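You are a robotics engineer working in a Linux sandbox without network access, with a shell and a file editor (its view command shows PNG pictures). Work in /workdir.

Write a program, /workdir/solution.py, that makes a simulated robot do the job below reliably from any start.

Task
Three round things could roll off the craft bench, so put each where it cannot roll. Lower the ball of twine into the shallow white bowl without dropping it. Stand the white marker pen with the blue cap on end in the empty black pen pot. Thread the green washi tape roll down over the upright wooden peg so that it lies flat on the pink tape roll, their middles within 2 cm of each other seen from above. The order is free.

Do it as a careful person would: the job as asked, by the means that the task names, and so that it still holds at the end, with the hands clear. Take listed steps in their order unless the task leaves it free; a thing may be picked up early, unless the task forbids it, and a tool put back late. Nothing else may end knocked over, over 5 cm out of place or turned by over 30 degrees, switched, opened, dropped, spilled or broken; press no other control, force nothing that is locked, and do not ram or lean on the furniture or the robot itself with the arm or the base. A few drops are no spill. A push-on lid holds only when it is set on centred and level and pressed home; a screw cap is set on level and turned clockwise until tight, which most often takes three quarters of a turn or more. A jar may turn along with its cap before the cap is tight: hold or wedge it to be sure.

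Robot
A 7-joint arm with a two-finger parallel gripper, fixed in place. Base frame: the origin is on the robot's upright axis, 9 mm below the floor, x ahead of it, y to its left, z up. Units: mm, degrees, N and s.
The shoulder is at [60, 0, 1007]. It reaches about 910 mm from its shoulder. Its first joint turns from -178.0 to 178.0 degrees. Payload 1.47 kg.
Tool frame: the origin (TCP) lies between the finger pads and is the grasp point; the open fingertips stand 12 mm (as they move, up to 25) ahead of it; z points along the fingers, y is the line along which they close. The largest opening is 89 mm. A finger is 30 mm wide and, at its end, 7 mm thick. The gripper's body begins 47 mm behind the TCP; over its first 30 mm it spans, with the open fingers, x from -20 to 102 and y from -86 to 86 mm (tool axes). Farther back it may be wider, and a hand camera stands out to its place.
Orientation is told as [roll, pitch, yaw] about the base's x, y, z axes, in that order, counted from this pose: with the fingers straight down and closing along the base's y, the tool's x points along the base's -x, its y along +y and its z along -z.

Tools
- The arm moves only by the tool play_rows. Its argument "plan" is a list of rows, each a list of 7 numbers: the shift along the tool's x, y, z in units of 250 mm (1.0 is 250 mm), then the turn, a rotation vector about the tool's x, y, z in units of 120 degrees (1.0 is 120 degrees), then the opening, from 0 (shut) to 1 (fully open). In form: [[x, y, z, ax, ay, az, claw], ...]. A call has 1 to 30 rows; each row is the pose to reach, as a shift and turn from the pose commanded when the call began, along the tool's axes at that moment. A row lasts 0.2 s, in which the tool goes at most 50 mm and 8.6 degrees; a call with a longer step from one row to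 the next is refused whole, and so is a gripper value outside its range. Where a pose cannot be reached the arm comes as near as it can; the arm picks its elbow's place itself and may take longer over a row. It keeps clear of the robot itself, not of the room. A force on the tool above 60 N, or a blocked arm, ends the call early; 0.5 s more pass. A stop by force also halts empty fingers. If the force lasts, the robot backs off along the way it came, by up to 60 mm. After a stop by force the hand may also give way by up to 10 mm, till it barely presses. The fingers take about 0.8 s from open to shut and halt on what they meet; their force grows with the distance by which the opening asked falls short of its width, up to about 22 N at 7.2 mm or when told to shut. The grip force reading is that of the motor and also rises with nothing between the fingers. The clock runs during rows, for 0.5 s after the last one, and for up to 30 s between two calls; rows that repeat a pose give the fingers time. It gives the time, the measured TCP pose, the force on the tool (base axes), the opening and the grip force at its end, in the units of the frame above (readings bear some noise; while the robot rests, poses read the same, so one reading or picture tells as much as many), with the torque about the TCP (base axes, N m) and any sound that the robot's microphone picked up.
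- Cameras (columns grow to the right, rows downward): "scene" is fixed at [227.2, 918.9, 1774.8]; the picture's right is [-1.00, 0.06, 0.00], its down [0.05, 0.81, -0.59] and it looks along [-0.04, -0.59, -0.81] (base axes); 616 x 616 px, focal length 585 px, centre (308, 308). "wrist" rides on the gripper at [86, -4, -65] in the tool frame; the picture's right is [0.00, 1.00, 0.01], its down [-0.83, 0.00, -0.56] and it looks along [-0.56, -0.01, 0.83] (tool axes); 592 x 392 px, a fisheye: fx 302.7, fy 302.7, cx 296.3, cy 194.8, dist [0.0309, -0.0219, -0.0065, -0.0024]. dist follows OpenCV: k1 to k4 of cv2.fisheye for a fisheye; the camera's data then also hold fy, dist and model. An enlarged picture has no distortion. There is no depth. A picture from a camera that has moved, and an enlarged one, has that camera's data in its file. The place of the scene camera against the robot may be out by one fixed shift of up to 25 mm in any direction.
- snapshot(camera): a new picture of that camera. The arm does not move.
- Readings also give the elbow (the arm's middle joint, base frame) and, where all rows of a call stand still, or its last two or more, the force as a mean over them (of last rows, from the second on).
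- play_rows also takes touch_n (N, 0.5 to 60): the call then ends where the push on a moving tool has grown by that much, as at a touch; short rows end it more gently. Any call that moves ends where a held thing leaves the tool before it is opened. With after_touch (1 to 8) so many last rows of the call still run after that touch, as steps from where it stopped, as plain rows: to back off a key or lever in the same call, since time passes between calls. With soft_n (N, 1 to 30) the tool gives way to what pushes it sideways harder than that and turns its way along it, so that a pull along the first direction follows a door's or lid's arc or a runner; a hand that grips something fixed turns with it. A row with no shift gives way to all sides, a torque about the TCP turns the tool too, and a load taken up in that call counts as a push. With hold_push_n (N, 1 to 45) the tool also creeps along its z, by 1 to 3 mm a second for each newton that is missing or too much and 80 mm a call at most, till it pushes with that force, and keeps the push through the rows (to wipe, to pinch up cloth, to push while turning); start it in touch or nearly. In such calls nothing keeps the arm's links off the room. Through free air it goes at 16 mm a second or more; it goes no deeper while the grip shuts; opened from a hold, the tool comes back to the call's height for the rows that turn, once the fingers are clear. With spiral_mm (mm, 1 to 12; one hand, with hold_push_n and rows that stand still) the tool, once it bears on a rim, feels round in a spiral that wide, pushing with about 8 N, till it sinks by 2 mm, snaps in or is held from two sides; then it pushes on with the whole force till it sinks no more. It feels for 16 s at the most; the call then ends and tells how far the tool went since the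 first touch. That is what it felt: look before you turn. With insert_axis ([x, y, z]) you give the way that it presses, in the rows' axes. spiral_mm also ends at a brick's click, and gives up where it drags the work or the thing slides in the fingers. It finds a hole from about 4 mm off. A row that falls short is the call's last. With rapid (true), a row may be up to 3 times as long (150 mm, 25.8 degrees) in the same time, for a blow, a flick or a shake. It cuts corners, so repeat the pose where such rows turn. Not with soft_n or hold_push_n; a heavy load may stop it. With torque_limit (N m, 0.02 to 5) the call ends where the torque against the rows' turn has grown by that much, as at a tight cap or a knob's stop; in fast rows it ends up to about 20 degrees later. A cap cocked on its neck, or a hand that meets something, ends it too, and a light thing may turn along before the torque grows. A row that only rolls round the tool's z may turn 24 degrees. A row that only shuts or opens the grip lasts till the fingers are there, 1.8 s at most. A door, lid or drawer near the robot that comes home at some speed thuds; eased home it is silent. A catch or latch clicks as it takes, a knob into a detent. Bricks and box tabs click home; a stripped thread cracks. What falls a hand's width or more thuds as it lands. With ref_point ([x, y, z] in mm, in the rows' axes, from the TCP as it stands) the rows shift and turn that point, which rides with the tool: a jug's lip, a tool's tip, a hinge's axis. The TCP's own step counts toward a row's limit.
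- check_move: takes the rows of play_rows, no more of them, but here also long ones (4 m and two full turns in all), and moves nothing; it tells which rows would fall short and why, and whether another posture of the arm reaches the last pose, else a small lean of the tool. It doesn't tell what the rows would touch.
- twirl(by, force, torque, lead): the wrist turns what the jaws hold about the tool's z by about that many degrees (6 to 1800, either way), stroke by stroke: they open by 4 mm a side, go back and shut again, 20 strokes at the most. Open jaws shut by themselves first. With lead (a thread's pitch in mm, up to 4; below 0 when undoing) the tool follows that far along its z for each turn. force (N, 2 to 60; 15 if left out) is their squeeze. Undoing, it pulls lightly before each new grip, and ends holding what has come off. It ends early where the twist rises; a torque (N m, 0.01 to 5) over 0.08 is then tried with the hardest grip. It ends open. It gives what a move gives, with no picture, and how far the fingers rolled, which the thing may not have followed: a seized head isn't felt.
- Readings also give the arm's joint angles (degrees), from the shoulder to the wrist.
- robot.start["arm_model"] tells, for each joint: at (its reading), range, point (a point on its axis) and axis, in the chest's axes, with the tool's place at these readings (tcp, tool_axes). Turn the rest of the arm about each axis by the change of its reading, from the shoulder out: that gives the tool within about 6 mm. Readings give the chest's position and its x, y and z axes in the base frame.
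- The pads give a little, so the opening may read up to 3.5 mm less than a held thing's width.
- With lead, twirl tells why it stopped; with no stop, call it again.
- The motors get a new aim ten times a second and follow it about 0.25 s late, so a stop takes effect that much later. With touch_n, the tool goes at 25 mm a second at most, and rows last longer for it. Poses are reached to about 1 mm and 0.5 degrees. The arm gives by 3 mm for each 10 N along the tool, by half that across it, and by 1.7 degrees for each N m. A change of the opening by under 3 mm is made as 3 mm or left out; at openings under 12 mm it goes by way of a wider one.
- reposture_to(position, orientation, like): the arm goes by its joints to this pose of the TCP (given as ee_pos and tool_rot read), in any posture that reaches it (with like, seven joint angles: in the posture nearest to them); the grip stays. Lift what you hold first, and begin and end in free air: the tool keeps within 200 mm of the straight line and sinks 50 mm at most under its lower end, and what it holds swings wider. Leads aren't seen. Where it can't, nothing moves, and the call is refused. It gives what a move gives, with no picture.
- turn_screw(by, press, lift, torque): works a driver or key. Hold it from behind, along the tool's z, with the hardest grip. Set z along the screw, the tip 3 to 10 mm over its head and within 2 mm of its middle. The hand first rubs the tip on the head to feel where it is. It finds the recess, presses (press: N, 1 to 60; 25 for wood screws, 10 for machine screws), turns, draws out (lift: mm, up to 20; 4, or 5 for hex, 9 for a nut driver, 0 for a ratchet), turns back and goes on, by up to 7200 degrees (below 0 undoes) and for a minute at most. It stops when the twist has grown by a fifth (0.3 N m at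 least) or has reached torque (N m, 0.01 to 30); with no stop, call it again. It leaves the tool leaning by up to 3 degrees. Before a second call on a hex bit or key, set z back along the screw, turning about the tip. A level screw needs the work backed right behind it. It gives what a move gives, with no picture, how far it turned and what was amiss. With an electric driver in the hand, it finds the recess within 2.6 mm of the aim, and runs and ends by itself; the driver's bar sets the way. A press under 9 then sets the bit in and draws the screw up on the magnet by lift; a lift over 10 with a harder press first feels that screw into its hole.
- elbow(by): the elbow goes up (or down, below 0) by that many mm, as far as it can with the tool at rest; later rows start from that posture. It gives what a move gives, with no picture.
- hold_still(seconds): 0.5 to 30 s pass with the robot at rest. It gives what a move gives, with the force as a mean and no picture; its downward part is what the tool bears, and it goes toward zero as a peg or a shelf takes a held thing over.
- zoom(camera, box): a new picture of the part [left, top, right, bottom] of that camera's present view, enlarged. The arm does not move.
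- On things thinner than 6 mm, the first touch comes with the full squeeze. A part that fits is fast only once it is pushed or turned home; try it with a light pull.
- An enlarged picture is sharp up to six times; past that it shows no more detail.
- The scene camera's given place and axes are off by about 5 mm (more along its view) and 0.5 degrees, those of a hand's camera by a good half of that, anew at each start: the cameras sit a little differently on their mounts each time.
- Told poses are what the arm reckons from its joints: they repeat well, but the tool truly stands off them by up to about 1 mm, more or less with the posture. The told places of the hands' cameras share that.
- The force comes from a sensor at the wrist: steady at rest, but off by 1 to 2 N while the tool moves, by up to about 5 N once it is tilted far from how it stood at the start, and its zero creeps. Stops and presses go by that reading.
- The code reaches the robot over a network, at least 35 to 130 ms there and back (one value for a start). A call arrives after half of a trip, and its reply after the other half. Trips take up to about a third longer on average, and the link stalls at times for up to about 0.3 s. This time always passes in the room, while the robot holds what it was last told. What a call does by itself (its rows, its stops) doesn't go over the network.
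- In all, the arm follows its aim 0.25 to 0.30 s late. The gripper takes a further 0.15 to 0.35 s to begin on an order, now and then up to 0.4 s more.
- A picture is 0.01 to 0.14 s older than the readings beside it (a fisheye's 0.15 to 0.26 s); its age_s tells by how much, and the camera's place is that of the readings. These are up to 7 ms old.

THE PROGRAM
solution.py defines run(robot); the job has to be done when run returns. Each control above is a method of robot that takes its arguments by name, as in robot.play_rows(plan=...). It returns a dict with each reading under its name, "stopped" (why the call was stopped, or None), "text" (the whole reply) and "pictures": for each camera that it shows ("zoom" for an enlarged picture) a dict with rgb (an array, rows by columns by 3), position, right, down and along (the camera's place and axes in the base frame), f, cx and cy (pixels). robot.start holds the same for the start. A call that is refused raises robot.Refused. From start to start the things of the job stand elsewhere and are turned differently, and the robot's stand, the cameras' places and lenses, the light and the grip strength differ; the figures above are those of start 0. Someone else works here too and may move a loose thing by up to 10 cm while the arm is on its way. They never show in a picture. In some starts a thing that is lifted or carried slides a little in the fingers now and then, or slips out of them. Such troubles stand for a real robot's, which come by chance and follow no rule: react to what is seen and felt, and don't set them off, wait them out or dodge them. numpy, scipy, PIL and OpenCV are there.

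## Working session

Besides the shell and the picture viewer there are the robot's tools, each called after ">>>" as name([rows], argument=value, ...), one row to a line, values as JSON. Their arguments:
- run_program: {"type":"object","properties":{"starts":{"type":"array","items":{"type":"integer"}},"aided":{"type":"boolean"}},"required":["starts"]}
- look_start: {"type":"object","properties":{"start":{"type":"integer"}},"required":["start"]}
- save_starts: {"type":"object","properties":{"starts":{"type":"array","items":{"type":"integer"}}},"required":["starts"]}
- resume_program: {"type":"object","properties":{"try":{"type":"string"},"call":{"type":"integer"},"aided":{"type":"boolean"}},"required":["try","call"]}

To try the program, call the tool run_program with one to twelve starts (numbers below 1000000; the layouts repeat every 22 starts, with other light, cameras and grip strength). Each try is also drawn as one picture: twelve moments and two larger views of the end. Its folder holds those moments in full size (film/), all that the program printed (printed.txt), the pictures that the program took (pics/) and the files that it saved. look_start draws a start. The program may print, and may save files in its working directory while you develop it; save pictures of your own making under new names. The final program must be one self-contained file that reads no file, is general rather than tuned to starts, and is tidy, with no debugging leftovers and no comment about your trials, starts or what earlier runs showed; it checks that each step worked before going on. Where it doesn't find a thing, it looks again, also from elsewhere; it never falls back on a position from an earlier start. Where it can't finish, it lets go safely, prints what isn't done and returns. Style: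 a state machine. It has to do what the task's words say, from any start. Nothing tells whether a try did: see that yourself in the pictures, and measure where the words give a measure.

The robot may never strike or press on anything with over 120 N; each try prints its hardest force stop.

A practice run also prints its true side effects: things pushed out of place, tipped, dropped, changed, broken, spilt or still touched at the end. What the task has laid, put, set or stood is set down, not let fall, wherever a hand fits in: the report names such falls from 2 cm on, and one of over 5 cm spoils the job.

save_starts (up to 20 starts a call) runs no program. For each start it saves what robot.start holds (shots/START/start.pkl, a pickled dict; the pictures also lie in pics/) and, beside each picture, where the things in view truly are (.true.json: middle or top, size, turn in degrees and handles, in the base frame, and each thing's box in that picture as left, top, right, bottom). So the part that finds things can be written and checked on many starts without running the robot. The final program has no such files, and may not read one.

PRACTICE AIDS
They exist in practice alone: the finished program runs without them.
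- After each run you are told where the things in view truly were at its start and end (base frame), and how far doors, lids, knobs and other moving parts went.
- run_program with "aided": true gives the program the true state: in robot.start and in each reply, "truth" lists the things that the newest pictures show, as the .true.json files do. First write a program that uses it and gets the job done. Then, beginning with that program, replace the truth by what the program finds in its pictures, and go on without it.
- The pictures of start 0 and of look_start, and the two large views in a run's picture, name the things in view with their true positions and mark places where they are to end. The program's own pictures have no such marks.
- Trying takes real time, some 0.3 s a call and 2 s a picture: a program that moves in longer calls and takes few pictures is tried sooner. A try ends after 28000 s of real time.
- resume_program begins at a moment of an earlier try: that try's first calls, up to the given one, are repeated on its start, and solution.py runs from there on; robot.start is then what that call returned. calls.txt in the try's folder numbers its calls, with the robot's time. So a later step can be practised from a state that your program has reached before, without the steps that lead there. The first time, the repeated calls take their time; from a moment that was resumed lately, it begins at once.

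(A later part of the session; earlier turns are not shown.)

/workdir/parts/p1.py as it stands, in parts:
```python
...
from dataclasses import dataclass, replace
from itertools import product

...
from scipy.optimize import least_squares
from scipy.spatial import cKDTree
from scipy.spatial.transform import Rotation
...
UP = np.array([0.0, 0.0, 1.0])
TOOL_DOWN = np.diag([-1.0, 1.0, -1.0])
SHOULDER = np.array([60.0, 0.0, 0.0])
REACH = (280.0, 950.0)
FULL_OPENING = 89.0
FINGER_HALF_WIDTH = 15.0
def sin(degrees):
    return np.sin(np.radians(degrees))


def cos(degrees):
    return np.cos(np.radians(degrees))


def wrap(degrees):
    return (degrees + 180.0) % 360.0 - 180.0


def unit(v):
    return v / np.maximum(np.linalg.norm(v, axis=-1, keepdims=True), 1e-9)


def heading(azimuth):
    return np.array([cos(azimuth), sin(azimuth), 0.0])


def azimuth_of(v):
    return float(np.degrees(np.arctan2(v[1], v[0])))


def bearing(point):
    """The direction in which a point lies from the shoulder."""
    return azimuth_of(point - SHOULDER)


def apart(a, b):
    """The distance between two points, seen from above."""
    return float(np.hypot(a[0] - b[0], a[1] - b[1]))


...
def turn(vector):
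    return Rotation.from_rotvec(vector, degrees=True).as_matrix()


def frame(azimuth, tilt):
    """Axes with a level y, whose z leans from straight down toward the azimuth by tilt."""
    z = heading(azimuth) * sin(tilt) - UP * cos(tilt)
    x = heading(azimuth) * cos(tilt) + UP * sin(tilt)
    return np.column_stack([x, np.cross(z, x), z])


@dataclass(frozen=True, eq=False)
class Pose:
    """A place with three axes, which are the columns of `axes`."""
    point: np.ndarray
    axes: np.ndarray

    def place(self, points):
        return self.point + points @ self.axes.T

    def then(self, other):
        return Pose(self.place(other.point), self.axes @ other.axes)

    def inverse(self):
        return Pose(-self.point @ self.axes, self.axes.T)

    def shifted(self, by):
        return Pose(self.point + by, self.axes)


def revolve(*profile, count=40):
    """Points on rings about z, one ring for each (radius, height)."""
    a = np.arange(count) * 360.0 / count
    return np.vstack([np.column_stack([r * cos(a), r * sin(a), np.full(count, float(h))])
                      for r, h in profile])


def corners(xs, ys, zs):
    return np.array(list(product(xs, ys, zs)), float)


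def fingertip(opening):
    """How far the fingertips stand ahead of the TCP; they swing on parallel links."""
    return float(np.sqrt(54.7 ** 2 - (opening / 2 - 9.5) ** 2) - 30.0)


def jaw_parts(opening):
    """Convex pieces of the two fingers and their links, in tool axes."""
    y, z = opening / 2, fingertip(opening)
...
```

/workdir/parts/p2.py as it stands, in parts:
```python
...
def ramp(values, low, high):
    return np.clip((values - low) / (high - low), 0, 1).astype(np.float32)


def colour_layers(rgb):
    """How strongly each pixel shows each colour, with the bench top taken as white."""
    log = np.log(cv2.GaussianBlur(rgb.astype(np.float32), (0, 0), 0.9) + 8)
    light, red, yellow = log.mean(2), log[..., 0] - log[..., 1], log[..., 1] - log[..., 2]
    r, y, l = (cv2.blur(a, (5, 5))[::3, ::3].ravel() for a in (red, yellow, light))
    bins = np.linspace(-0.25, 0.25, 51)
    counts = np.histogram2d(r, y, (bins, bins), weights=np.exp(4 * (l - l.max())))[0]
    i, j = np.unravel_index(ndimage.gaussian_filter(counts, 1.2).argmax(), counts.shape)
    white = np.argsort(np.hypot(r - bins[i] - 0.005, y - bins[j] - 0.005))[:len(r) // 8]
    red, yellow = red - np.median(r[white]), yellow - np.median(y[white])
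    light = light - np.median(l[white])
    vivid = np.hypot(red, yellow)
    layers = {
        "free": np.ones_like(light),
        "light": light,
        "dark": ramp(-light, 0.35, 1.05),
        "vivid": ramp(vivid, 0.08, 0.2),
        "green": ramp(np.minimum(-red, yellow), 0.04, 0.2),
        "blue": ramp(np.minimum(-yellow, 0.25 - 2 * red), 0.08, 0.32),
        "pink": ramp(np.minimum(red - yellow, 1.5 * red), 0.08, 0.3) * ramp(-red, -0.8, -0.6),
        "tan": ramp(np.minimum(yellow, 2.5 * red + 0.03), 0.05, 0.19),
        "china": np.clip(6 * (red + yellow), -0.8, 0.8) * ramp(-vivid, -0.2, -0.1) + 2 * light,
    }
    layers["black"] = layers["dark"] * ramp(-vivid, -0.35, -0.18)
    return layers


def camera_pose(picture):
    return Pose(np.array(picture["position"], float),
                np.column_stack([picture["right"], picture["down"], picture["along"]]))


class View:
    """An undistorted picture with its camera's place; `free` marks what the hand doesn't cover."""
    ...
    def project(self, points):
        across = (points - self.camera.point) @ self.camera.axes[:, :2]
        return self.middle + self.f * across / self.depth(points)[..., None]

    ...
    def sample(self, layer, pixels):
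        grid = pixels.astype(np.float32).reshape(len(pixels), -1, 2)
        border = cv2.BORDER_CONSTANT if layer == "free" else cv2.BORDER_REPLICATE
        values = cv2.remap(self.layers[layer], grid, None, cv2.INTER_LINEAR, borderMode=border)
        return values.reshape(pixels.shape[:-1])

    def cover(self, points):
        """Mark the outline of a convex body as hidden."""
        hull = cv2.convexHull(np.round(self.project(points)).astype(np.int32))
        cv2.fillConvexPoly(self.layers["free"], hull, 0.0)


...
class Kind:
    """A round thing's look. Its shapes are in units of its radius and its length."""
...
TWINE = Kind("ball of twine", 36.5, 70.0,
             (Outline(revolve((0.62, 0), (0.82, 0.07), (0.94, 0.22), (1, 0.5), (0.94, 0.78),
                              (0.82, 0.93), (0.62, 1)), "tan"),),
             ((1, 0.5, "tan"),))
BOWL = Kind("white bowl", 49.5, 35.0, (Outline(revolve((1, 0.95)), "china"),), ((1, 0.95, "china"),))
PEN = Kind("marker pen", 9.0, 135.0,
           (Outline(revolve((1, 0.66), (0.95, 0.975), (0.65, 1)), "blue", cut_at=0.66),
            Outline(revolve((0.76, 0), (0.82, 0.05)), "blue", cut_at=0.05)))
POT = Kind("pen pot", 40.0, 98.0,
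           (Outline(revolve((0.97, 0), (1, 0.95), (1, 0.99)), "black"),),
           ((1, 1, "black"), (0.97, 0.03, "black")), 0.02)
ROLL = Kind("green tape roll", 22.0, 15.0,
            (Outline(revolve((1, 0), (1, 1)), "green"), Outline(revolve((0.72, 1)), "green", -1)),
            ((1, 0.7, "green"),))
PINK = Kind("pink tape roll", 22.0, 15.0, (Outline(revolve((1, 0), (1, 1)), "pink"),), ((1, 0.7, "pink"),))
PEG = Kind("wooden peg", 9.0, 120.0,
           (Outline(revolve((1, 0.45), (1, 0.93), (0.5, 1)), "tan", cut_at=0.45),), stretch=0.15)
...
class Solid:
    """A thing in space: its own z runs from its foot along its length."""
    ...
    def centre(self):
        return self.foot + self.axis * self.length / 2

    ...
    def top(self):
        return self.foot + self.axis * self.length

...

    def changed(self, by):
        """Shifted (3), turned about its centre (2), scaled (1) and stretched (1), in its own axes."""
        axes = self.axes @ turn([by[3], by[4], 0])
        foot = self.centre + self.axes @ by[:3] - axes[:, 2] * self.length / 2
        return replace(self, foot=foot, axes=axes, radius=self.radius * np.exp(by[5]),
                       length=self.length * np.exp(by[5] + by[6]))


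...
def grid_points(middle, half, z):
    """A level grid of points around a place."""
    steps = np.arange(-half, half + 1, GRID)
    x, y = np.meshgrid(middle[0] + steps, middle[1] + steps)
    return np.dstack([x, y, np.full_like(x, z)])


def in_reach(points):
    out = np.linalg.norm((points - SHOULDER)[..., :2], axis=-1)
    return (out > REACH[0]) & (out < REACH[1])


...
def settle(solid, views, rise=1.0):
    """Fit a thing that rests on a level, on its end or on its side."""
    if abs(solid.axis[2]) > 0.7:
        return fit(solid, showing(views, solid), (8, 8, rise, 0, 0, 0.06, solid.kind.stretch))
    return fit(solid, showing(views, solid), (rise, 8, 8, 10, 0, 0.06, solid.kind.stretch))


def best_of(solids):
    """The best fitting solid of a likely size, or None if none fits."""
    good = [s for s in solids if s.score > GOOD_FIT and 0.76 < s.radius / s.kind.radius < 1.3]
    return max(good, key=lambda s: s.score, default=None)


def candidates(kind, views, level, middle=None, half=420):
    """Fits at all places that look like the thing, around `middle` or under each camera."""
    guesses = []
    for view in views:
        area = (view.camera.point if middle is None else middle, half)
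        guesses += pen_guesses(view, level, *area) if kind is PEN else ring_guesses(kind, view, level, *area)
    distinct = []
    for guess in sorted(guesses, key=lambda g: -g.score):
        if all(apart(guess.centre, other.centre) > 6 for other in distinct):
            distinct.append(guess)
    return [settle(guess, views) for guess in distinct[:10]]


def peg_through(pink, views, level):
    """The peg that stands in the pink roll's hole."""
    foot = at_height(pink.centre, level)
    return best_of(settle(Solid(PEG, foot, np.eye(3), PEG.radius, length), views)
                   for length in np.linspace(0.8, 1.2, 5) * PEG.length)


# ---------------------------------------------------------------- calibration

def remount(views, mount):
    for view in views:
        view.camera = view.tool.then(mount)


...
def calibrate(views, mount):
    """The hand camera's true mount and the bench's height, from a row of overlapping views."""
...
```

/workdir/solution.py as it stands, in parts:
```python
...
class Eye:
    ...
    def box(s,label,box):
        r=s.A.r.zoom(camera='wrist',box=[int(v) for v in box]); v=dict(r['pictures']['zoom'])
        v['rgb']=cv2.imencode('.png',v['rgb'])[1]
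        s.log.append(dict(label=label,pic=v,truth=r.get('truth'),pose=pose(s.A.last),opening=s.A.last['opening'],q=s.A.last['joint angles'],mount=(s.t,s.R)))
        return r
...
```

```bash
cd /workdir; python3 - <<'E'
s=open('parts/p2.py').read()
s=s.replace('''    layers["black"] = layers["dark"] * ramp(-vivid, -0.35, -0.18)
''','''    layers["painted"] = np.max([layers["green"], layers["blue"], ramp(red - yellow, 0.2, 0.4)], 0)
''').replace('''        "dark": ramp(-light, 0.35, 1.05),
        "vivid": ramp(vivid, 0.08, 0.2),
''','''        "white": ramp(light, -0.5, -0.3) * ramp(-vivid, -0.08, -0.04),
        "black": ramp(-light, 0.35, 1.05) * ramp(-vivid, -0.35, -0.18),
''')
s=s.replace('''    def changed(self, by):''','''    def moved(self, pose):
        return replace(self, foot=pose.place(self.foot), axes=pose.axes @ self.axes)

    def surface(self):
        rings = [(1, h) for h in np.linspace(0, 1, 2 + int(self.length / 10))]
        return self.place(revolve(*rings, (0.5, 0), (0.5, 1), count=8 + int(self.radius / 2)))

    def changed(self, by):''')
s=s.replace('''    return [settle(guess, views) for guess in distinct[:10]]
''','''    fits = [(settle(guess, views), guess.score) for guess in distinct[:10]]
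    return [replace(found, score=min(found.score, 2 * likeness)) for found, likeness in fits]
''')
s=s.replace('''# ---------------------------------------------------------------- calibration''','''def clutter_points(views, level, known):
    """Points that fill the other coloured things on the bench, carved out of the views."""
    floor = grid_points(SHOULDER, REACH[1], level)[::3, ::3]
    floor = floor[in_reach(floor)]
    heights, tops = np.arange(10, 130, 10), np.zeros(len(floor))
    for height in heights:
        seen, painted = np.zeros((2, len(floor)))
        for view in views:
            pixels = view.project(floor + UP * height)
            free = view.sample("free", pixels) > 0.5
            seen += free
            painted += free & (view.sample("painted", pixels) > 0.3)
        tops[(seen >= 2) & (painted == seen)] = height
    points = np.vstack([floor[tops >= height] + UP * height for height in heights])
    own = cKDTree(np.vstack([solid.surface()[:, :2] for solid in known] + [SHOULDER[:2]]))
    return points[own.query(points[:, :2])[0] > 14]


# ---------------------------------------------------------------- calibration''')
s=s.replace('''        grid = pixels.astype(np.float32).reshape(len(pixels), -1, 2)
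        border = cv2.BORDER_CONSTANT if layer == "free" else cv2.BORDER_REPLICATE
        values = cv2.remap(self.layers[layer], grid, None, cv2.INTER_LINEAR, borderMode=border)
        return values.reshape(pixels.shape[:-1])
''','''        count = pixels.size // 2
        grid = np.resize(pixels.astype(np.float32), (count // 512 + 1, 512, 2))
        border = cv2.BORDER_CONSTANT if layer == "free" else cv2.BORDER_REPLICATE
        values = cv2.remap(self.layers[layer], grid, None, cv2.INTER_LINEAR, borderMode=border)
        return values.ravel()[:count].reshape(pixels.shape[:-1])
''')
open('parts/p2.py','w').write(s)
s=open('parts/p1.py').read()
s=s.replace("import cKDTree","import ConvexHull, cKDTree").replace("from itertools","from enum import Enum, auto\nfrom itertools")
s=s.replace('''def revolve(''','''@dataclass(frozen=True, eq=False)
class Aim:
    """A tool pose whose fingers close level. The azimuth is that of the camera's side, unwrapped."""
    point: np.ndarray
    azimuth: float
    tilt: float

    @property
    def pose(self):
        return Pose(self.point, frame(self.azimuth, self.tilt))

    def shifted(self, by):
        return replace(self, point=self.point + by)

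    def at_height(self, z):
        return replace(self, point=at_height(self.point, z))


def aim_with(tool_point, place, azimuth, tilt):
    """The aim that brings a point which rides with the tool to a place."""
    return Aim(place - frame(azimuth, tilt) @ tool_point, azimuth, tilt)


def steps_along(route, stride, swing):
    """Aims at most a stride and a swing apart that lead round the shoulder through the route."""
    steps = []
    for ends in zip(route, route[1:]):
        a, b = (np.array([bearing(e.point), apart(e.point, SHOULDER), e.point[2], e.azimuth, e.tilt])
                for e in ends)
        way = np.linalg.norm((b - a)[:3] * [np.radians(max(a[1], b[1])), 1, 1])
        count = int(np.ceil(max(way / stride, np.hypot(*(b - a)[3:]) / swing)))
        steps += [Aim(SHOULDER + heading(v[0]) * v[1] + UP * v[2], v[3], v[4])
                  for v in np.linspace(a, b, count + 1)[1:]]
    return steps or [route[-1]]


def revolve(''')
s+='''def wrist_parts(mount):
    """Convex pieces of the gripper's body, its camera and the wrist, in tool axes."""
    camera = mount.place(corners((-15, 15), (-15, 15), (-32, 0)))
    return [np.vstack([corners((-24, 24), (-52, 52), [-47]), corners((-38, 38), (-52, 52), [-160])]),
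            corners((-57, -30), (-18, 18), (-126, -84)),
            np.vstack([camera, corners([30], (-6, 6), (-135, -118))]),
            revolve((45, -160), (55, -195), (115, -215), (122, -290), count=12)]


PALM = corners((-26, 26), (-52, 52), (-80, -47))


'''
open('parts/p1.py','w').write(s)
E
cat > parts/p3.py <<'E'
# ---------------------------------------------------------------- arm, camera and surroundings

class Hitch(Exception):
    """A step didn't go as planned."""


def tool_pose(reading):
    turned = Rotation.from_euler("xyz", reading["tool_rot"], degrees=True).as_matrix()
    return Pose(np.array(reading["ee_pos"], float), turned @ TOOL_DOWN)


def joints_for(model, goal, angles):
    """Joint angles near the given ones that bring the tool to a pose in the chest's axes."""
    angles = np.array(angles, float)
    for _ in range(60):
        link, axes, points = Pose(np.zeros(3), np.eye(3)), [], []
        for axis, point, change in zip(np.array(model["axis"]), np.array(model["point"]),
                                       angles - model["at"]):
            axes.append(link.axes @ axis)
            points.append(link.place(point))
            link = link.then(Pose(point - turn(axis * change) @ point, turn(axis * change)))
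        tool = link.then(Pose(np.array(model["tcp"]), np.array(model["tool_axes"]).T))
        miss = np.append((goal.point - tool.point) / 300,
                         Rotation.from_matrix(goal.axes @ tool.axes.T).as_rotvec())
        slopes = np.vstack([np.cross(axes, tool.point - np.array(points)).T / 300, np.array(axes).T])
        step = slopes.T @ np.linalg.solve(slopes @ slopes.T + 1e-3 * np.eye(6), miss)
        angles += np.degrees(step) / max(1.0, np.abs(step).max() / 0.3)
    return angles


class Arm:
    """Moves the tool through aims and keeps the newest reading."""

    def __init__(self, robot):
        self.robot = robot
        self.reading = robot.start
        self.asked_opening = FULL_OPENING
        self.azimuth = bearing(self.pose.point)

    @property
    def pose(self):
        return tool_pose(self.reading)

    @property
    def opening(self):
        return float(np.clip(self.reading["opening"], 0, FULL_OPENING))

    @property
    def aim(self):
        axes = self.pose.axes
        azimuth = self.azimuth + wrap(azimuth_of(axes[:, 1]) + 90 - self.azimuth)
        return Aim(self.pose.point, azimuth, azimuth_of((-axes[2, 2], axes[2, 0])))

    def call(self, control, **arguments):
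        try:
            return getattr(self.robot, control)(**arguments)
        except self.robot.Refused as refusal:
            raise Hitch(f"{control} was refused: {refusal}") from refusal

    def rows(self, aims):
        back = self.pose.inverse()
        moves = [back.then(aim.pose) for aim in aims]
        return [[*(m.point / 250).tolist(), *(Rotation.from_matrix(m.axes).as_rotvec(degrees=True) / 120).tolist(),
                 self.asked_opening / FULL_OPENING] for m in moves]

    def follow(self, aims, **options):
        """Play the aims; tell why the arm stopped on the way, if it did."""
        for first in range(0, len(aims), 24):
            self.reading = self.call("play_rows", plan=self.rows(aims[first:first + 24]), **options)
            self.azimuth = self.aim.azimuth
            if self.reading["stopped"]:
                return self.reading["stopped"]
        return None

    def move(self, *route, stride=35.0, swing=7.0):
        """Go through the route in free air."""
        stopped = self.follow(steps_along([self.aim, *route], stride, swing) + [route[-1]])
        miss = route[-1].pose.inverse().then(self.pose)
        if stopped or np.linalg.norm(miss.point) > 6 or np.trace(miss.axes) < 1 + 2 * cos(4):
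            raise Hitch(f"the arm didn't get there ({stopped or 'it fell short'})")

    def lower(self, z, stride, force):
        """Go straight down to a height; tell whether a touch ended the way."""
        aim = self.aim
        return bool(self.follow(steps_along([aim, aim.at_height(z)], stride, 5), touch_n=force))

    def grip(self, opening):
        self.asked_opening = float(np.clip(opening, 0, FULL_OPENING))
        row = [0.0] * 6 + [self.asked_opening / FULL_OPENING]
        self.reading = self.call("play_rows", plan=[row] * 4)

    def can_follow(self, route):
        for coarse in (1, 1.5, 2, 3):
            aims = steps_along([self.aim, *route], 150 * coarse, 35 * coarse)
            if len(aims) <= 30:
                break
        try:
            return "fall short" not in self.call("check_move", plan=self.rows(aims))["text"]
        except Hitch:
            return False

    def straighten(self, aim):
        """Go to an aim in free air, with the elbow up and the wrist unwound."""
        start, pose = self.robot.start, aim.pose
        like = joints_for(start["arm_model"], pose.shifted(-np.array(start["chest position"])),
                          [bearing(aim.point), -10, 0, 100, 0, 70, 0])
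        angles = Rotation.from_matrix(pose.axes @ TOOL_DOWN).as_euler("xyz", degrees=True)
        self.reading = self.call("reposture_to", position=pose.point.tolist(), orientation=angles.tolist(),
                                 like=like.tolist())
        self.azimuth = aim.azimuth


class Eye:
    """The hand camera."""

    def __init__(self, arm):
        self.arm = arm
        self.lens = arm.robot.start["pictures"]["wrist"]
        self.told_mount = arm.pose.inverse().then(camera_pose(self.lens))
        self.mount = self.told_mount
        self.size = np.array(np.shape(self.lens["rgb"])[1::-1])

    def aim_from(self, place, lean=0.0):
        """The aim that has the camera at a place, with free sight down and outward by `lean`."""
        along = self.mount.axes[:, 2]
        return aim_with(self.mount.point, place, bearing(place), azimuth_of((along[2], -along[0])) - 10 + lean)

    def enlarge(self, box):
        picture = self.arm.call("zoom", camera="wrist", box=[int(v) for v in box])["pictures"]["zoom"]
        view = View(picture, camera_pose(picture).then(self.told_mount.inverse()))
        remount([view], self.mount)
        for part in jaw_parts(self.arm.opening) + [PALM]:
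            view.cover(view.tool.place(part))
        return view

    def wide(self):
        return self.enlarge(np.tile(self.size, 2) * [0.16, 0, 0.84, 0.84])

    def close(self, point, radius):
        """A view of the ball of space about a point."""
        ball = point + radius * revolve(*[(cos(a), sin(a)) for a in range(-75, 76, 25)], count=16)
        rays = unit(self.arm.pose.then(self.mount).inverse().place(ball))
        angle = np.minimum(np.arccos(rays[:, 2]), 1.2)
        bent = angle * np.polyval([*self.lens["dist"][::-1], 1], angle ** 2)
        pixels = unit(rays[:, :2]) * bent[:, None] * self.lens["f"] + [self.lens["cx"], self.lens["cy"]]
        low = np.clip(pixels.min(0), self.size * [0.1, 0], self.size * [0.7, 0.8])
        return self.enlarge([*low, *np.clip(pixels.max(0), low + 60, self.size * [0.9, 1])])


class Surroundings:
    """What the hand has to keep clear of."""

    def __init__(self, level, mount, points):
        self.level, self.mount, self.points = level, mount, points

    def clearance(self, aims, opening, held=None):
        """The least gap at these aims between the hand, with its load, and the things about."""
        parts = jaw_parts(opening) + wrist_parts(self.mount) + ([held.surface()] if held else [])
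        hulls = [np.unique(ConvexHull(part).equations.round(4), axis=0) for part in parts]
        planes, firsts = np.vstack(hulls), np.cumsum([0] + [len(h) for h in hulls[:-1]])
        gap = 100.0
        for aim in aims:
            local = aim.pose.inverse().place(self.points)
            local = local[(np.abs(local[:, :2]).max(1) < 180) & (local[:, 2] < 180)]
            if len(local):
                gap = min(gap, np.maximum.reduceat(planes[:, :3] @ local.T + planes[:, 3:], firsts).min())
        return gap

    def headroom(self, aims, opening, held=None):
        """The least gap at these aims between the hand, with its load, and the bench."""
        body = np.vstack(jaw_parts(opening) + wrist_parts(self.mount) + ([held.surface()] if held else []))
        return min(aim.pose.place(body)[:, 2].min() for aim in aims) - self.level

    def route(self, start, goal, opening, held=None):
        """A way up, across and down that is no higher than it has to be."""
        for extra in range(0, 241, 20):
            z = max(start.point[2], goal.point[2]) + extra
            across = [start.at_height(z), goal.at_height(z)]
            aims = steps_along(across, 25, 8)
            if self.headroom(aims, opening, held) > 30 and self.clearance(aims, opening, held) > 22:
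                break
        return [*across, goal]


E
cat > parts/p4.py <<'E'
# ---------------------------------------------------------------- the three tasks

@dataclass(frozen=True)
class Grasp:
    """A way to take a thing. `twist` turns the hand away from the arm's plane."""
    twist: float
    tilt: float
    cost: float


class Task:
    """Moving one thing to its holder; the subclasses say how it is held and where it is to rest."""
    kind = holder = None
    spare = 22.0            # how much wider than the thing the fingers open to take it
    hover = 45.0            # how far over the grasp the hand has its last free look
    stand_off = (105, 20)   # from how far back and up the holder is seen past the load
    slide = (6, 1, 6, 1, 10, 0, 0)   # how the load may have shifted in the fingers
    tilts = (-90, 90)       # the tilts of the hand at which the thing can be set down

    def width(self, thing):
        return 2 * thing.radius

    def as_held(self, thing, aim):
        """The thing in tool axes, with its own y along the fingers' line, and its end that goes up."""
        axis = aim.pose.axes.T @ thing.axis
        x = unit(np.cross([0.001, 1, 0], axis))
        held = replace(thing.moved(aim.pose.inverse()), axes=np.column_stack([x, np.cross(axis, x), axis]))
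        return held, 1

    def setting_aim(self, held, up, seat, twist):
        """The aim that stands the load upright on the seat."""
        axis = up * held.axis
        tilt = azimuth_of((-axis[2], axis[0]))
        return aim_with(held.centre - axis * held.length / 2, seat, bearing(seat) + twist, tilt)


class TwineTask(Task):
    """The fingers reach just past the ball's middle, so that they stay over the bowl's rim."""
    kind, holder = TWINE, BOWL
    spare = 30.0
    hover = 65.0
    stand_off = (85, 70)
    slide = (5, 1, 5, 0, 0, 0, 0)

    def width(self, thing):
        return 1.9 * thing.radius

    def grasps(self, thing):
        return [Grasp(twist, tilt, abs(twist) / 60 + cost)
                for twist in range(-100, 101, 20) for tilt, cost in ((8, 0), (18, 0.5), (32, 2))]

    def grasp_aim(self, thing, grasp, level):
        touch = np.array([-grasp.tilt / 4, 0, fingertip(self.width(thing)) - 7])
        return aim_with(touch, thing.centre - UP * 1.5, bearing(thing.centre) + grasp.twist, grasp.tilt)

    def seat(self, things):
        return things[BOWL].foot + UP * 5

    def result(self, views, things):
        """The thing as it rests in its holder, or None if it doesn't."""
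        ball = settle(replace(things[TWINE], foot=self.seat(things), axes=np.eye(3)), views, 5)
        inside = apart(ball.centre, things[BOWL].centre) < 20 and ball.foot[2] < things[BOWL].centre[2]
        return ball if inside and ball.score > 0.4 else None


class PenTask(Task):
    """The pen is taken by one end, with the camera over that end, and swung upright."""
    kind, holder = PEN, POT
    spare = 26.0
    tilts = (40, 88)

    def grasps(self, thing):
        return [Grasp(twist, tilt, abs(twist) / 120 + cost)
                for twist in wrap(azimuth_of(thing.axis) - bearing(thing.centre) + np.array([0, 180]))
                for tilt, cost in ((-24, 0), (-15, 0.7), (-6, 2))]

    def grasp_aim(self, thing, grasp, level):
        azimuth = bearing(thing.centre) + grasp.twist
        azimuth += wrap(2 * (azimuth_of(thing.axis) - azimuth)) / 2
        corner = np.array([FINGER_HALF_WIDTH, 0, fingertip(self.width(thing))])
        place = thing.centre + heading(azimuth) * (thing.length / 2 - 12)
        return aim_with(corner, at_height(place, level + 1), azimuth, grasp.tilt)

    def as_held(self, thing, aim):
        held, _ = super().as_held(thing, aim)
        return held, 1 if held.axis[0] > 0 else -1

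    def seat(self, things):
        return things[POT].foot + UP * 3

    def result(self, views, things):
        pot, pen = things[POT], things[PEN]
        space = np.vstack([grid_points(pot.top, pot.radius + 30, z).reshape(-1, 3)
                           for z in np.arange(pot.top[2] + 6, pot.foot[2] + pen.length + 6, 3)])
        blue = space[np.all([view.sample("blue", view.project(space)) > 0.5 for view in views], 0)]
        if len(blue) < 15:
            return None
        line = blue[blue[:, 2] >= np.median(blue[:, 2])].mean(0) - self.seat(things)
        lean = azimuth_of((line[2], np.hypot(*line[:2])))
        return replace(pen, foot=self.seat(things), axes=frame(azimuth_of(line), 180 - lean))


class RollTask(Task):
    """The roll is held by the pads' corners, so that the peg passes in front of the leaning hand."""
    kind, holder = ROLL, PEG
    tilts = (39, 60)

    def grasps(self, thing):
        return [Grasp(twist, 46, abs(twist) / 60) for twist in range(-120, 121, 15)]

    def grasp_aim(self, thing, grasp, level):
        corner = np.array([-FINGER_HALF_WIDTH, 0, fingertip(self.width(thing))])
        return aim_with(corner, at_height(thing.centre, level + 1), bearing(thing.centre) + grasp.twist,
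                        grasp.tilt)

    def seat(self, things):
        return at_height(things[PEG].top, things[PINK].top[2])

    def result(self, views, things):
        roll = fit(replace(things[ROLL], foot=self.seat(things), axes=np.eye(3)), views, (6, 6, 6, 6, 6, 0, 0))
        flat = roll.axis[2] > cos(8) and abs(roll.foot[2] - things[PINK].top[2]) < 5
        return roll if flat and roll.score > 0.45 and apart(roll.centre, things[PINK].centre) < 17 else None


# ---------------------------------------------------------------- the state machine

class State(Enum):
    SURVEY = auto()
    CHOOSE = auto()
    FIND = auto()
    APPROACH = auto()
    TAKE = auto()
    CARRY = auto()
    SET_DOWN = auto()
    CHECK = auto()
    RECOVER = auto()
    FINISH = auto()
    DONE = auto()


TRIES_PER_TASK = 7
PEG_FOOT = Kind("peg's foot", 38.0, 11.5, ())


class Job:
    """Each state has a method of its name, which returns the next state."""

    def __init__(self, robot):
        self.arm = Arm(robot)
        self.eye = Eye(self.arm)
        self.tasks = [TwineTask(), RollTask(), PenTask()]
        self.tries = dict.fromkeys(self.tasks, 0)
        self.done = set()
        self.things = {}
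        self.clutter = np.zeros((0, 3))
        self.level = None
        self.survey_height = self.arm.pose.point[2] + 90
        self.bench_bearings = []
        self.task = self.grasp = self.taken_at = None
        self.held, self.up = None, 1

    def run(self):
        state = State.SURVEY
        while state is not State.DONE:
            try:
                state = getattr(self, state.name.lower())()
            except Hitch as hitch:
                print(f"{state.name}: {hitch}")
                state = State.FINISH if state in (State.SURVEY, State.RECOVER) else State.RECOVER

    # ------------------------------------------------------------ moving

    def surroundings(self, *but):
        solids = [solid for kind, solid in self.things.items() if kind not in but]
        if PEG in self.things:
            solids.append(Solid(PEG_FOOT, self.things[PEG].foot, np.eye(3), PEG_FOOT.radius, PEG_FOOT.length))
        return Surroundings(self.level, self.eye.mount, np.vstack([self.clutter] + [s.surface() for s in solids]))

    def route(self, goal):
        around = self.surroundings(self.held.kind) if self.held else self.surroundings()
        return around.route(self.arm.aim, goal, self.arm.opening, self.held)

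    def travel(self, goal):
        self.arm.move(*self.route(goal), stride=25 if self.held else 40, swing=6 if self.held else 7)

    def overview_aim(self, azimuth, out=520):
        return self.eye.aim_from(SHOULDER + heading(azimuth) * out + UP * self.survey_height)

    # ------------------------------------------------------------ looking

    def sweep(self):
        """Views in a row along the bench, to both sides for as long as its top lies within reach."""
        first = bearing(self.arm.pose.point)
        self.arm.straighten(self.overview_aim(first))
        views = {first: self.eye.wide()}
        for step in (-24, 24):
            azimuth = first
            while abs(azimuth + step - first) < 125 and abs(azimuth + step) < 135:
                ahead = np.array([SHOULDER + heading(azimuth + step + a) * out + UP * (self.survey_height - 460)
                                  for a in (-3, 0, 3) for out in range(560, 801, 20)])
                if views[azimuth].sample("white", views[azimuth].project(ahead)).mean() < 0.15:
                    break
                azimuth += step
                self.arm.move(self.overview_aim(azimuth))
                views[azimuth] = self.eye.wide()
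        self.bench_bearings = sorted(views)
        return [views[azimuth] for azimuth in self.bench_bearings]

    def locate(self, kind, views, **area):
        """Find a thing in the views and note where it is."""
        if kind is PEG:
            pinks = candidates(PINK, views, self.level + PEG_FOOT.length, **area)
            pink = best_of(pinks)
            found = pink and peg_through(pink, views, self.level)
            if found:
                self.things[PINK] = pink
        else:
            found = best_of(candidates(kind, views, self.level, **area))
        if found:
            self.things[kind] = found
        return found

    def views_over(self, point, radius, height=300):
        """Two views of a place, from either side above it."""
        out = float(np.clip(apart(point, SHOULDER), 440, 730))
        lean = azimuth_of((height, apart(point, SHOULDER) - out))
        sides = np.degrees(90 / out) * np.array([-1, 1])
        views = []
        for side in sides if bearing(self.arm.pose.point) < bearing(point) else sides[::-1]:
            place = SHOULDER + heading(bearing(point) + side) * out + UP * (self.level + height)
            self.travel(self.eye.aim_from(place, lean))
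            views.append(self.eye.close(point, radius))
        return views

    def search(self, kind):
        """Look for a thing along the whole bench, from nearer and from farther out."""
        for out, order in ((470, 1), (620, -1)):
            views = []
            for azimuth in self.bench_bearings[::order]:
                self.travel(self.overview_aim(azimuth + 6 * order, out))
                views.append(self.eye.wide())
            if self.locate(kind, views):
                return True
        return False

    def inspect(self, kind):
        """Measure a thing from close by; where it is gone, look around and then everywhere."""
        def measure(radius, height):
            middle = self.things[kind].centre
            return self.locate(kind, self.views_over(middle, radius, height), middle=middle, half=radius + 40)

        if kind in self.things and (measure(115, 300) or measure(260, 420) and measure(115, 300)):
            return
        if not (self.search(kind) and measure(115, 300)):
            self.things.pop(kind, None)
            raise Hitch(f"the {kind.name} wasn't found")

    def check_grip(self):
        if abs(self.arm.opening - self.task.width(self.held) + 1.5) > 4 + 0.1 * self.task.width(self.held):
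            raise Hitch(f"the {self.held.kind.name} isn't in the fingers")

    def measure_load(self):
        """See how the load sits in the fingers now."""
        self.check_grip()
        load = self.held.moved(self.arm.pose)
        view = self.eye.close(load.centre, max(load.radius, load.length / 2) + 18)
        seen = fit(self.held.moved(view.tool), [view], self.task.slide)
        if seen.score > 0.4:
            self.held = seen.moved(view.tool.inverse())

    # ------------------------------------------------------------ planning

    @staticmethod
    def crowding(gap):
        return max(0.0, 25 - gap) / 10 + max(0.0, 8 - gap)

    def setting_aims(self, held, up):
        """Ways to set the load down, best first: cost, then the aims to look from, over and on the seat."""
        task, ways = self.task, []
        seat = task.seat(self.things)
        rise = self.things[task.holder].top[2] - seat[2]
        around = self.surroundings(task.kind, task.holder, PINK)
        for twist in range(-90, 91, 15):
            down = task.setting_aim(held, up, seat, twist)
            over = down.shifted(UP * (rise + 15))
            back = down.shifted(UP * (rise + task.stand_off[1]) - heading(down.azimuth) * task.stand_off[0])
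            gap = around.clearance(steps_along([over, down], 30, 10), task.width(held) + 14)
            while around.clearance(steps_along([over.at_height(back.point[2]), back], 30, 10),
                                   task.width(held), held) < 15:
                back = back.shifted(UP * 15)
            ways.append((abs(twist) / 60 + self.crowding(gap), back, over, down))
        return sorted(ways, key=lambda way: way[0])

    def plan_grasp(self):
        """The least crowded grasp from which the arm also reaches the holder."""
        task, thing = self.task, self.things[self.task.kind]
        opening = min(task.width(thing) + task.spare, FULL_OPENING)
        around, ranked = self.surroundings(task.kind), []
        for grasp in task.grasps(thing):
            aim = task.grasp_aim(thing, grasp, self.level)
            gap = around.clearance([aim.shifted(UP * up) for up in (0, 25, 50, 90)], opening)
            if gap > 1:
                ranked.append((grasp.cost + self.crowding(gap), grasp, aim))
        for _, grasp, aim in sorted(ranked, key=lambda entry: entry[0]):
            there = self.route(aim.shifted(UP * task.hover)) + [aim]
            if not self.arm.can_follow(there):
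                continue
            held, up = task.as_held(thing, aim)
            for _, back, over, down in self.setting_aims(held, up)[:6]:
                if self.arm.can_follow(there + around.route(aim, back, task.width(thing), held) + [over, down]):
                    return grasp
        raise Hitch(f"no clear way to take the {task.kind.name}")

    # ------------------------------------------------------------ states

    def survey(self):
        views = self.sweep()
        self.eye.mount, self.level = calibrate(views, self.eye.told_mount)
        if self.level is None:
            raise Hitch("the bench top wasn't found")
        for task in self.tasks:
            self.locate(task.kind, views)
            self.locate(task.holder, views)
        self.clutter = clutter_points(views, self.level, self.things.values())
        return State.CHOOSE

    def choose(self):
        open_tasks = [t for t in self.tasks if t not in self.done and self.tries[t] < TRIES_PER_TASK]
        if not open_tasks:
            return State.FINISH
        self.task = min(open_tasks, key=lambda task: self.tries[task] // 3)
        self.tries[self.task] += 1
        return State.FIND

    def find(self):
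        self.inspect(self.task.holder)
        self.inspect(self.task.kind)
        return State.APPROACH

    def approach(self):
        task, thing = self.task, self.things[self.task.kind]
        self.grasp = self.plan_grasp()
        self.arm.grip(task.width(thing) + task.spare)
        self.travel(task.grasp_aim(thing, self.grasp, self.level).shifted(UP * task.hover))
        self.arm.move(self.last_look().shifted(UP * task.hover))
        return State.TAKE

    def last_look(self):
        """The grasp's aim, after a look at the thing from where the hand is."""
        thing = self.things[self.task.kind]
        view = self.eye.close(thing.centre, max(thing.radius, thing.length / 2) + 25)
        slack = (6, 6, 0.3, 0, 0, 0, 0) if thing.axis[2] > 0.7 else (0.3, 6, 6, 5, 0, 0, 0)
        seen = fit(thing, [view], slack)
        if seen.score < 0.45:
            raise Hitch(f"the {thing.kind.name} is no longer where it was")
        self.things[thing.kind] = seen
        return self.task.grasp_aim(seen, self.grasp, self.level)

    def take(self):
        task, arm = self.task, self.arm
        aim = task.grasp_aim(self.things[task.kind], self.grasp, self.level)
        if arm.lower(aim.point[2] + 6, 5, 5):
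            raise Hitch("the fingers met something on their way down")
        self.last_look()
        if arm.lower(aim.point[2], 1.5, 4):
            arm.move(arm.aim.shifted(UP * 2))
        self.taken_at = arm.aim
        self.held, self.up = task.as_held(self.things[task.kind], arm.aim)
        arm.grip(0)
        self.check_grip()
        arm.move(self.taken_at.shifted(UP * 30), stride=10)
        self.measure_load()
        return State.CARRY

    def carry(self):
        task, arm = self.task, self.arm
        for _, back, over, down in self.setting_aims(self.held, self.up):
            if arm.can_follow(self.route(back) + [over, down]):
                break
        else:
            raise Hitch(f"the {task.holder.name} is out of reach")
        self.travel(back)
        self.measure_load()
        holder = self.things[task.holder]
        view = self.eye.close(holder.centre, max(holder.radius, holder.length / 2) + 30)
        view.cover(self.held.moved(view.tool).surface())
        seen = fit(holder, [view], (5, 5, 0.3, 0, 0, 0, 0))
        if seen.score < 0.4:
            raise Hitch(f"the {holder.kind.name} is no longer where it was")
        self.things[task.holder] = seen
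        self.twist = down.azimuth - bearing(task.seat(self.things))
        return State.SET_DOWN

    def set_down(self):
        task, arm = self.task, self.arm
        seat = task.seat(self.things)
        rise = self.things[task.holder].top[2] - seat[2]
        for _ in range(3):
            down = task.setting_aim(self.held, self.up, seat, self.twist)
            if not task.tilts[0] < down.tilt < task.tilts[1]:
                raise Hitch(f"the {task.kind.name} has turned in the fingers")
            over = down.shifted(UP * (rise + 15))
            if np.linalg.norm(over.point - arm.pose.point) < 1.2 and abs(over.tilt - arm.aim.tilt) < 1.5:
                break
            arm.move(over.at_height(max(over.point[2], arm.pose.point[2])), over, stride=20)
            self.measure_load()
        if arm.lower(down.point[2] + 8, 5, 4):
            self.check_grip()
            raise Hitch(f"the {task.kind.name} met something on its way down")
        touched = arm.lower(down.point[2] - 8, 1, 3)
        self.check_grip()
        if not touched:
            raise Hitch(f"the {task.kind.name} found nothing to rest on")
        self.let_go(rise + 25)
        return State.CHECK

    def let_go(self, rise):
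        """Open the fingers a little and draw them out upward."""
        self.things[self.held.kind] = self.held.moved(self.arm.pose)
        self.held = None
        self.arm.grip(self.arm.opening + 14)
        self.arm.move(self.arm.aim.shifted(UP * rise), stride=15)

    def check(self):
        task = self.task
        holder = self.things[task.holder]
        views = self.views_over(holder.centre, 115, 330)
        result = task.result(views, self.things)
        if not result:
            raise Hitch(f"the {task.kind.name} isn't in its place")
        self.things[task.kind] = result
        self.done.add(task)
        return State.CHOOSE

    def recover(self):
        arm = self.arm
        if self.held and arm.opening > 5:
            self.travel(self.taken_at.shifted(UP * 30))
            arm.lower(self.taken_at.point[2] - 2, 2, 3)
            self.let_go(60)
        elif self.held:
            self.things[self.held.kind] = self.held.moved(self.taken_at.pose.shifted(
                (arm.pose.point - self.taken_at.point) * [1, 1, 0]))
            self.held = None
        arm.move(arm.aim.at_height(max(arm.pose.point[2], self.level + 230)))
        arm.grip(FULL_OPENING)
        return State.CHOOSE

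    def finish(self):
        for task in self.tasks:
            print(f"{task.kind.name}: {'in its place' if task in self.done else 'NOT DONE'}")
        return State.DONE


def run(robot):
    Job(robot).run()
E
cat > dev/logger.py <<'E'


# ======== development only
import pickle as _pk, time as _tm
_LOG=open('log.txt','w'); _ST={}
np.set_printoptions(precision=1,suppress=True,linewidth=250)
def _log(*a): print(*a,file=_LOG,flush=True)
def _truth(r):
    out=''
    for n,t in zip(['ball','bowl','pen','pot','roll','pink'],r.get('truth') or []):
        v=np.array([*t['centre'],t['tilt']])
        if n in _ST and np.abs(_ST[n]-v).max()>1.1:
            out+=' %s%s'%(n,v.astype(int))
            if 'ee_pos' in r and np.linalg.norm(v[:3]-r['ee_pos'])<90: out+='tool%s'%tool_pose(r).inverse().place(v[:3])
        if n not in _ST or np.abs(_ST[n]-v).max()>1.1: _ST[n]=v
    return out
class _Spy:
    def __init__(s,r): s.r=r; s.start=r.start; s.Refused=r.Refused; s.n=0; _truth(r.start)
    def __getattr__(s,k):
        def f(**a):
            s.n+=1; r=getattr(s.r,k)(**a)
            if k=='check_move':
                if 'short' in r['text']: _log(s.n,'  check',r['text'][:170])
            elif k=='zoom': _log(s.n,'  zoom',_truth(r))
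            else: _log(s.n,' ',k[:4],len(a.get('plan',[])),'t%.0f'%r['time_s'],np.array(r['ee_pos']),'F',np.array(r['force']),'op',r['opening'],'q',np.array(r['joint angles']).astype(int),r['stopped'] or '',*[f'{x}={r[x]}' for x in r if 'sound' in x or 'heard' in x or 'short' in x],_truth(r))
            return r
        return f
def _desc(s): return 'None' if not s else '%s c%s ax%s r%.1f l%.1f s%.2f'%(s.kind.name,s.centre,np.round(s.axis*100).astype(int),s.radius,s.length,s.score)
def _wrap(name):
    g=getattr(Job,name)
    def f(self,*a,**k):
        _log('==',name,self.task.kind.name if self.task else ''); return g(self,*a,**k)
    setattr(Job,name,f)
for _s in State:
    if hasattr(Job,_s.name.lower()) and _s is not State.DONE: _wrap(_s.name.lower())
_loc=Job.locate
def _locate(self,kind,*a,**k):
    r=_loc(self,kind,*a,**k); _log('    locate',kind.name,_desc(r)); return r
Job.locate=_locate
_fit=fit; _IM=[]
def fit(solid,views,*a,**k):
    import sys
    r=_fit(solid,views,*a,**k); who=sys._getframe(1).f_code.co_name
    if who=='settle' and sys._getframe(2).f_code.co_name=='result': who='result'
    if who not in('settle','<genexpr>','<listcomp>') and views:
        v=views[-1]; _log('    fit',who,_desc(r),'d',r.centre-solid.centre,'tool',v.tool.inverse().place(r.centre))
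        im=np.ascontiguousarray(v.rgb[:,:,::-1]).copy(); im[v.layers['free']<.5,0]//=2
        for o in r.kind.outlines: cv2.polylines(im,[cv2.convexHull((v.project(r.place(o.shape))*16).astype(np.int32))],True,(0,0,255),1,cv2.LINE_AA,4)
        im=cv2.resize(im,(270,270),interpolation=cv2.INTER_AREA); cv2.putText(im,'%s %.2f'%(who,r.score),(3,14),0,.5,(255,0,255),1); _IM.append(im)
    return r
def run(robot):
    t=_tm.time(); j=Job(_Spy(robot))
    try: j.run()
    finally:
        _log('level',j.level,'bearings',np.array(j.bench_bearings),'real',_tm.time()-t)
        ims=_IM+[_IM[0]*0]*(-len(_IM)%7)
        cv2.imwrite('fits.png',np.vstack([np.hstack(ims[i:i+7]) for i in range(0,len(ims),7)]))
E
cat > build.sh <<'E'
#!/bin/bash
# ./build.sh [dev]: joins parts/p*.py into solution.py; with dev, appends the logger
cd /workdir; cat parts/p?.py > solution.py; [ "$1" = dev ] && cat dev/logger.py >> solution.py; python3 -m py_compile solution.py && wc -l solution.py
E
chmod +x build.sh; ./build.sh dev
```

```text
1270 solution.py
```

>>> run_program(starts=[1], aided=true)

```text
start 1: the program ran to its end; ended at 385 s after 304 calls; force stops 0; side effects: none; picture: runs/006_start1/film.png
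truly, at the start (base frame, mm): ball of twine middle [530.0, 197.0, 870.0], turned -28.0 degrees; bead dish middle [679.0, 132.0, 853.0], turned 48.0 degrees; marker pen middle [215.0, 518.0, 844.0], turned 76.0 degrees; pen pot middle [170.0, 697.0, 885.0], turned 54.0 degrees; washi tape roll middle [460.0, 464.0, 843.0], turned 12.0 degrees; washi tape roll middle [388.0, 571.0, 856.0], turned -121.0 degrees
truly, at the end (base frame, mm): ball of twine middle [677.0, 133.0, 877.0], turned -54.0 degrees; bead dish middle [676.0, 133.0, 853.0], turned 48.0 degrees; marker pen middle [169.0, 702.0, 908.0], turned 68.0 degrees; pen pot middle [170.0, 697.0, 885.0], turned 54.0 degrees; washi tape roll middle [466.0, 462.0, 843.0], turned 8.0 degrees; washi tape roll middle [388.0, 571.0, 856.0], turned -121.0 degrees; tape peg stand middle [384.0, 570.0, 899.0], turned -47.0 degrees; damask stencil middle [570.0, 630.0, 836.0], turned -62.0 degrees; washi tape roll middle [684.0, 417.0, 843.0], turned -46.0 degrees; end of the washi roll middle [678.0, 388.0, 843.0], turned -46.0 degrees; white card middle [479.0, 714.0, 835.0], turned -43.0 degrees; washi tape strip middle [761.0, 447.0, 855.0], turned -64.0 degrees; blue blending brush middle [770.0, 359.0, 877.0], turned -53.0 degrees; acrylic stamping block middle [776.0, 479.0, 845.0], turned -73.0 degrees; washi tape strip middle [802.0, 460.0, 855.0], turned -82.0 degrees; bone folder middle [747.0, 648.0, 838.0], turned -133.0 degrees
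truly, parts that move: folded card front turns from 0 (shut) to 180 (open) degrees: 31 at the start, 31 to 31 on the way, 31 at the end; blue ink pad lid turns from 0 (shut) to 178 (open) degrees: -0 at the start, -0 to -0 on the way, -0 at the end; red ink pad lid turns from 0 (shut) to 178 (open) degrees: -0 at the start, -0 to -0 on the way, -0 at the end
SET_DOWN: the green tape roll has turned in the fingers
SET_DOWN: the green tape roll has turned in the fingers
SET_DOWN: the green tape roll has turned in the fingers
SET_DOWN: the green tape roll has turned in the fingers
SET_DOWN: the green tape roll has turned in the fingers
SET_DOWN: the green tape roll has turned in the fingers
SET_DOWN: the green tape roll has turned in the fingers
ball of twine: in its place
green tape roll: NOT DONE
marker pen: in its place
```

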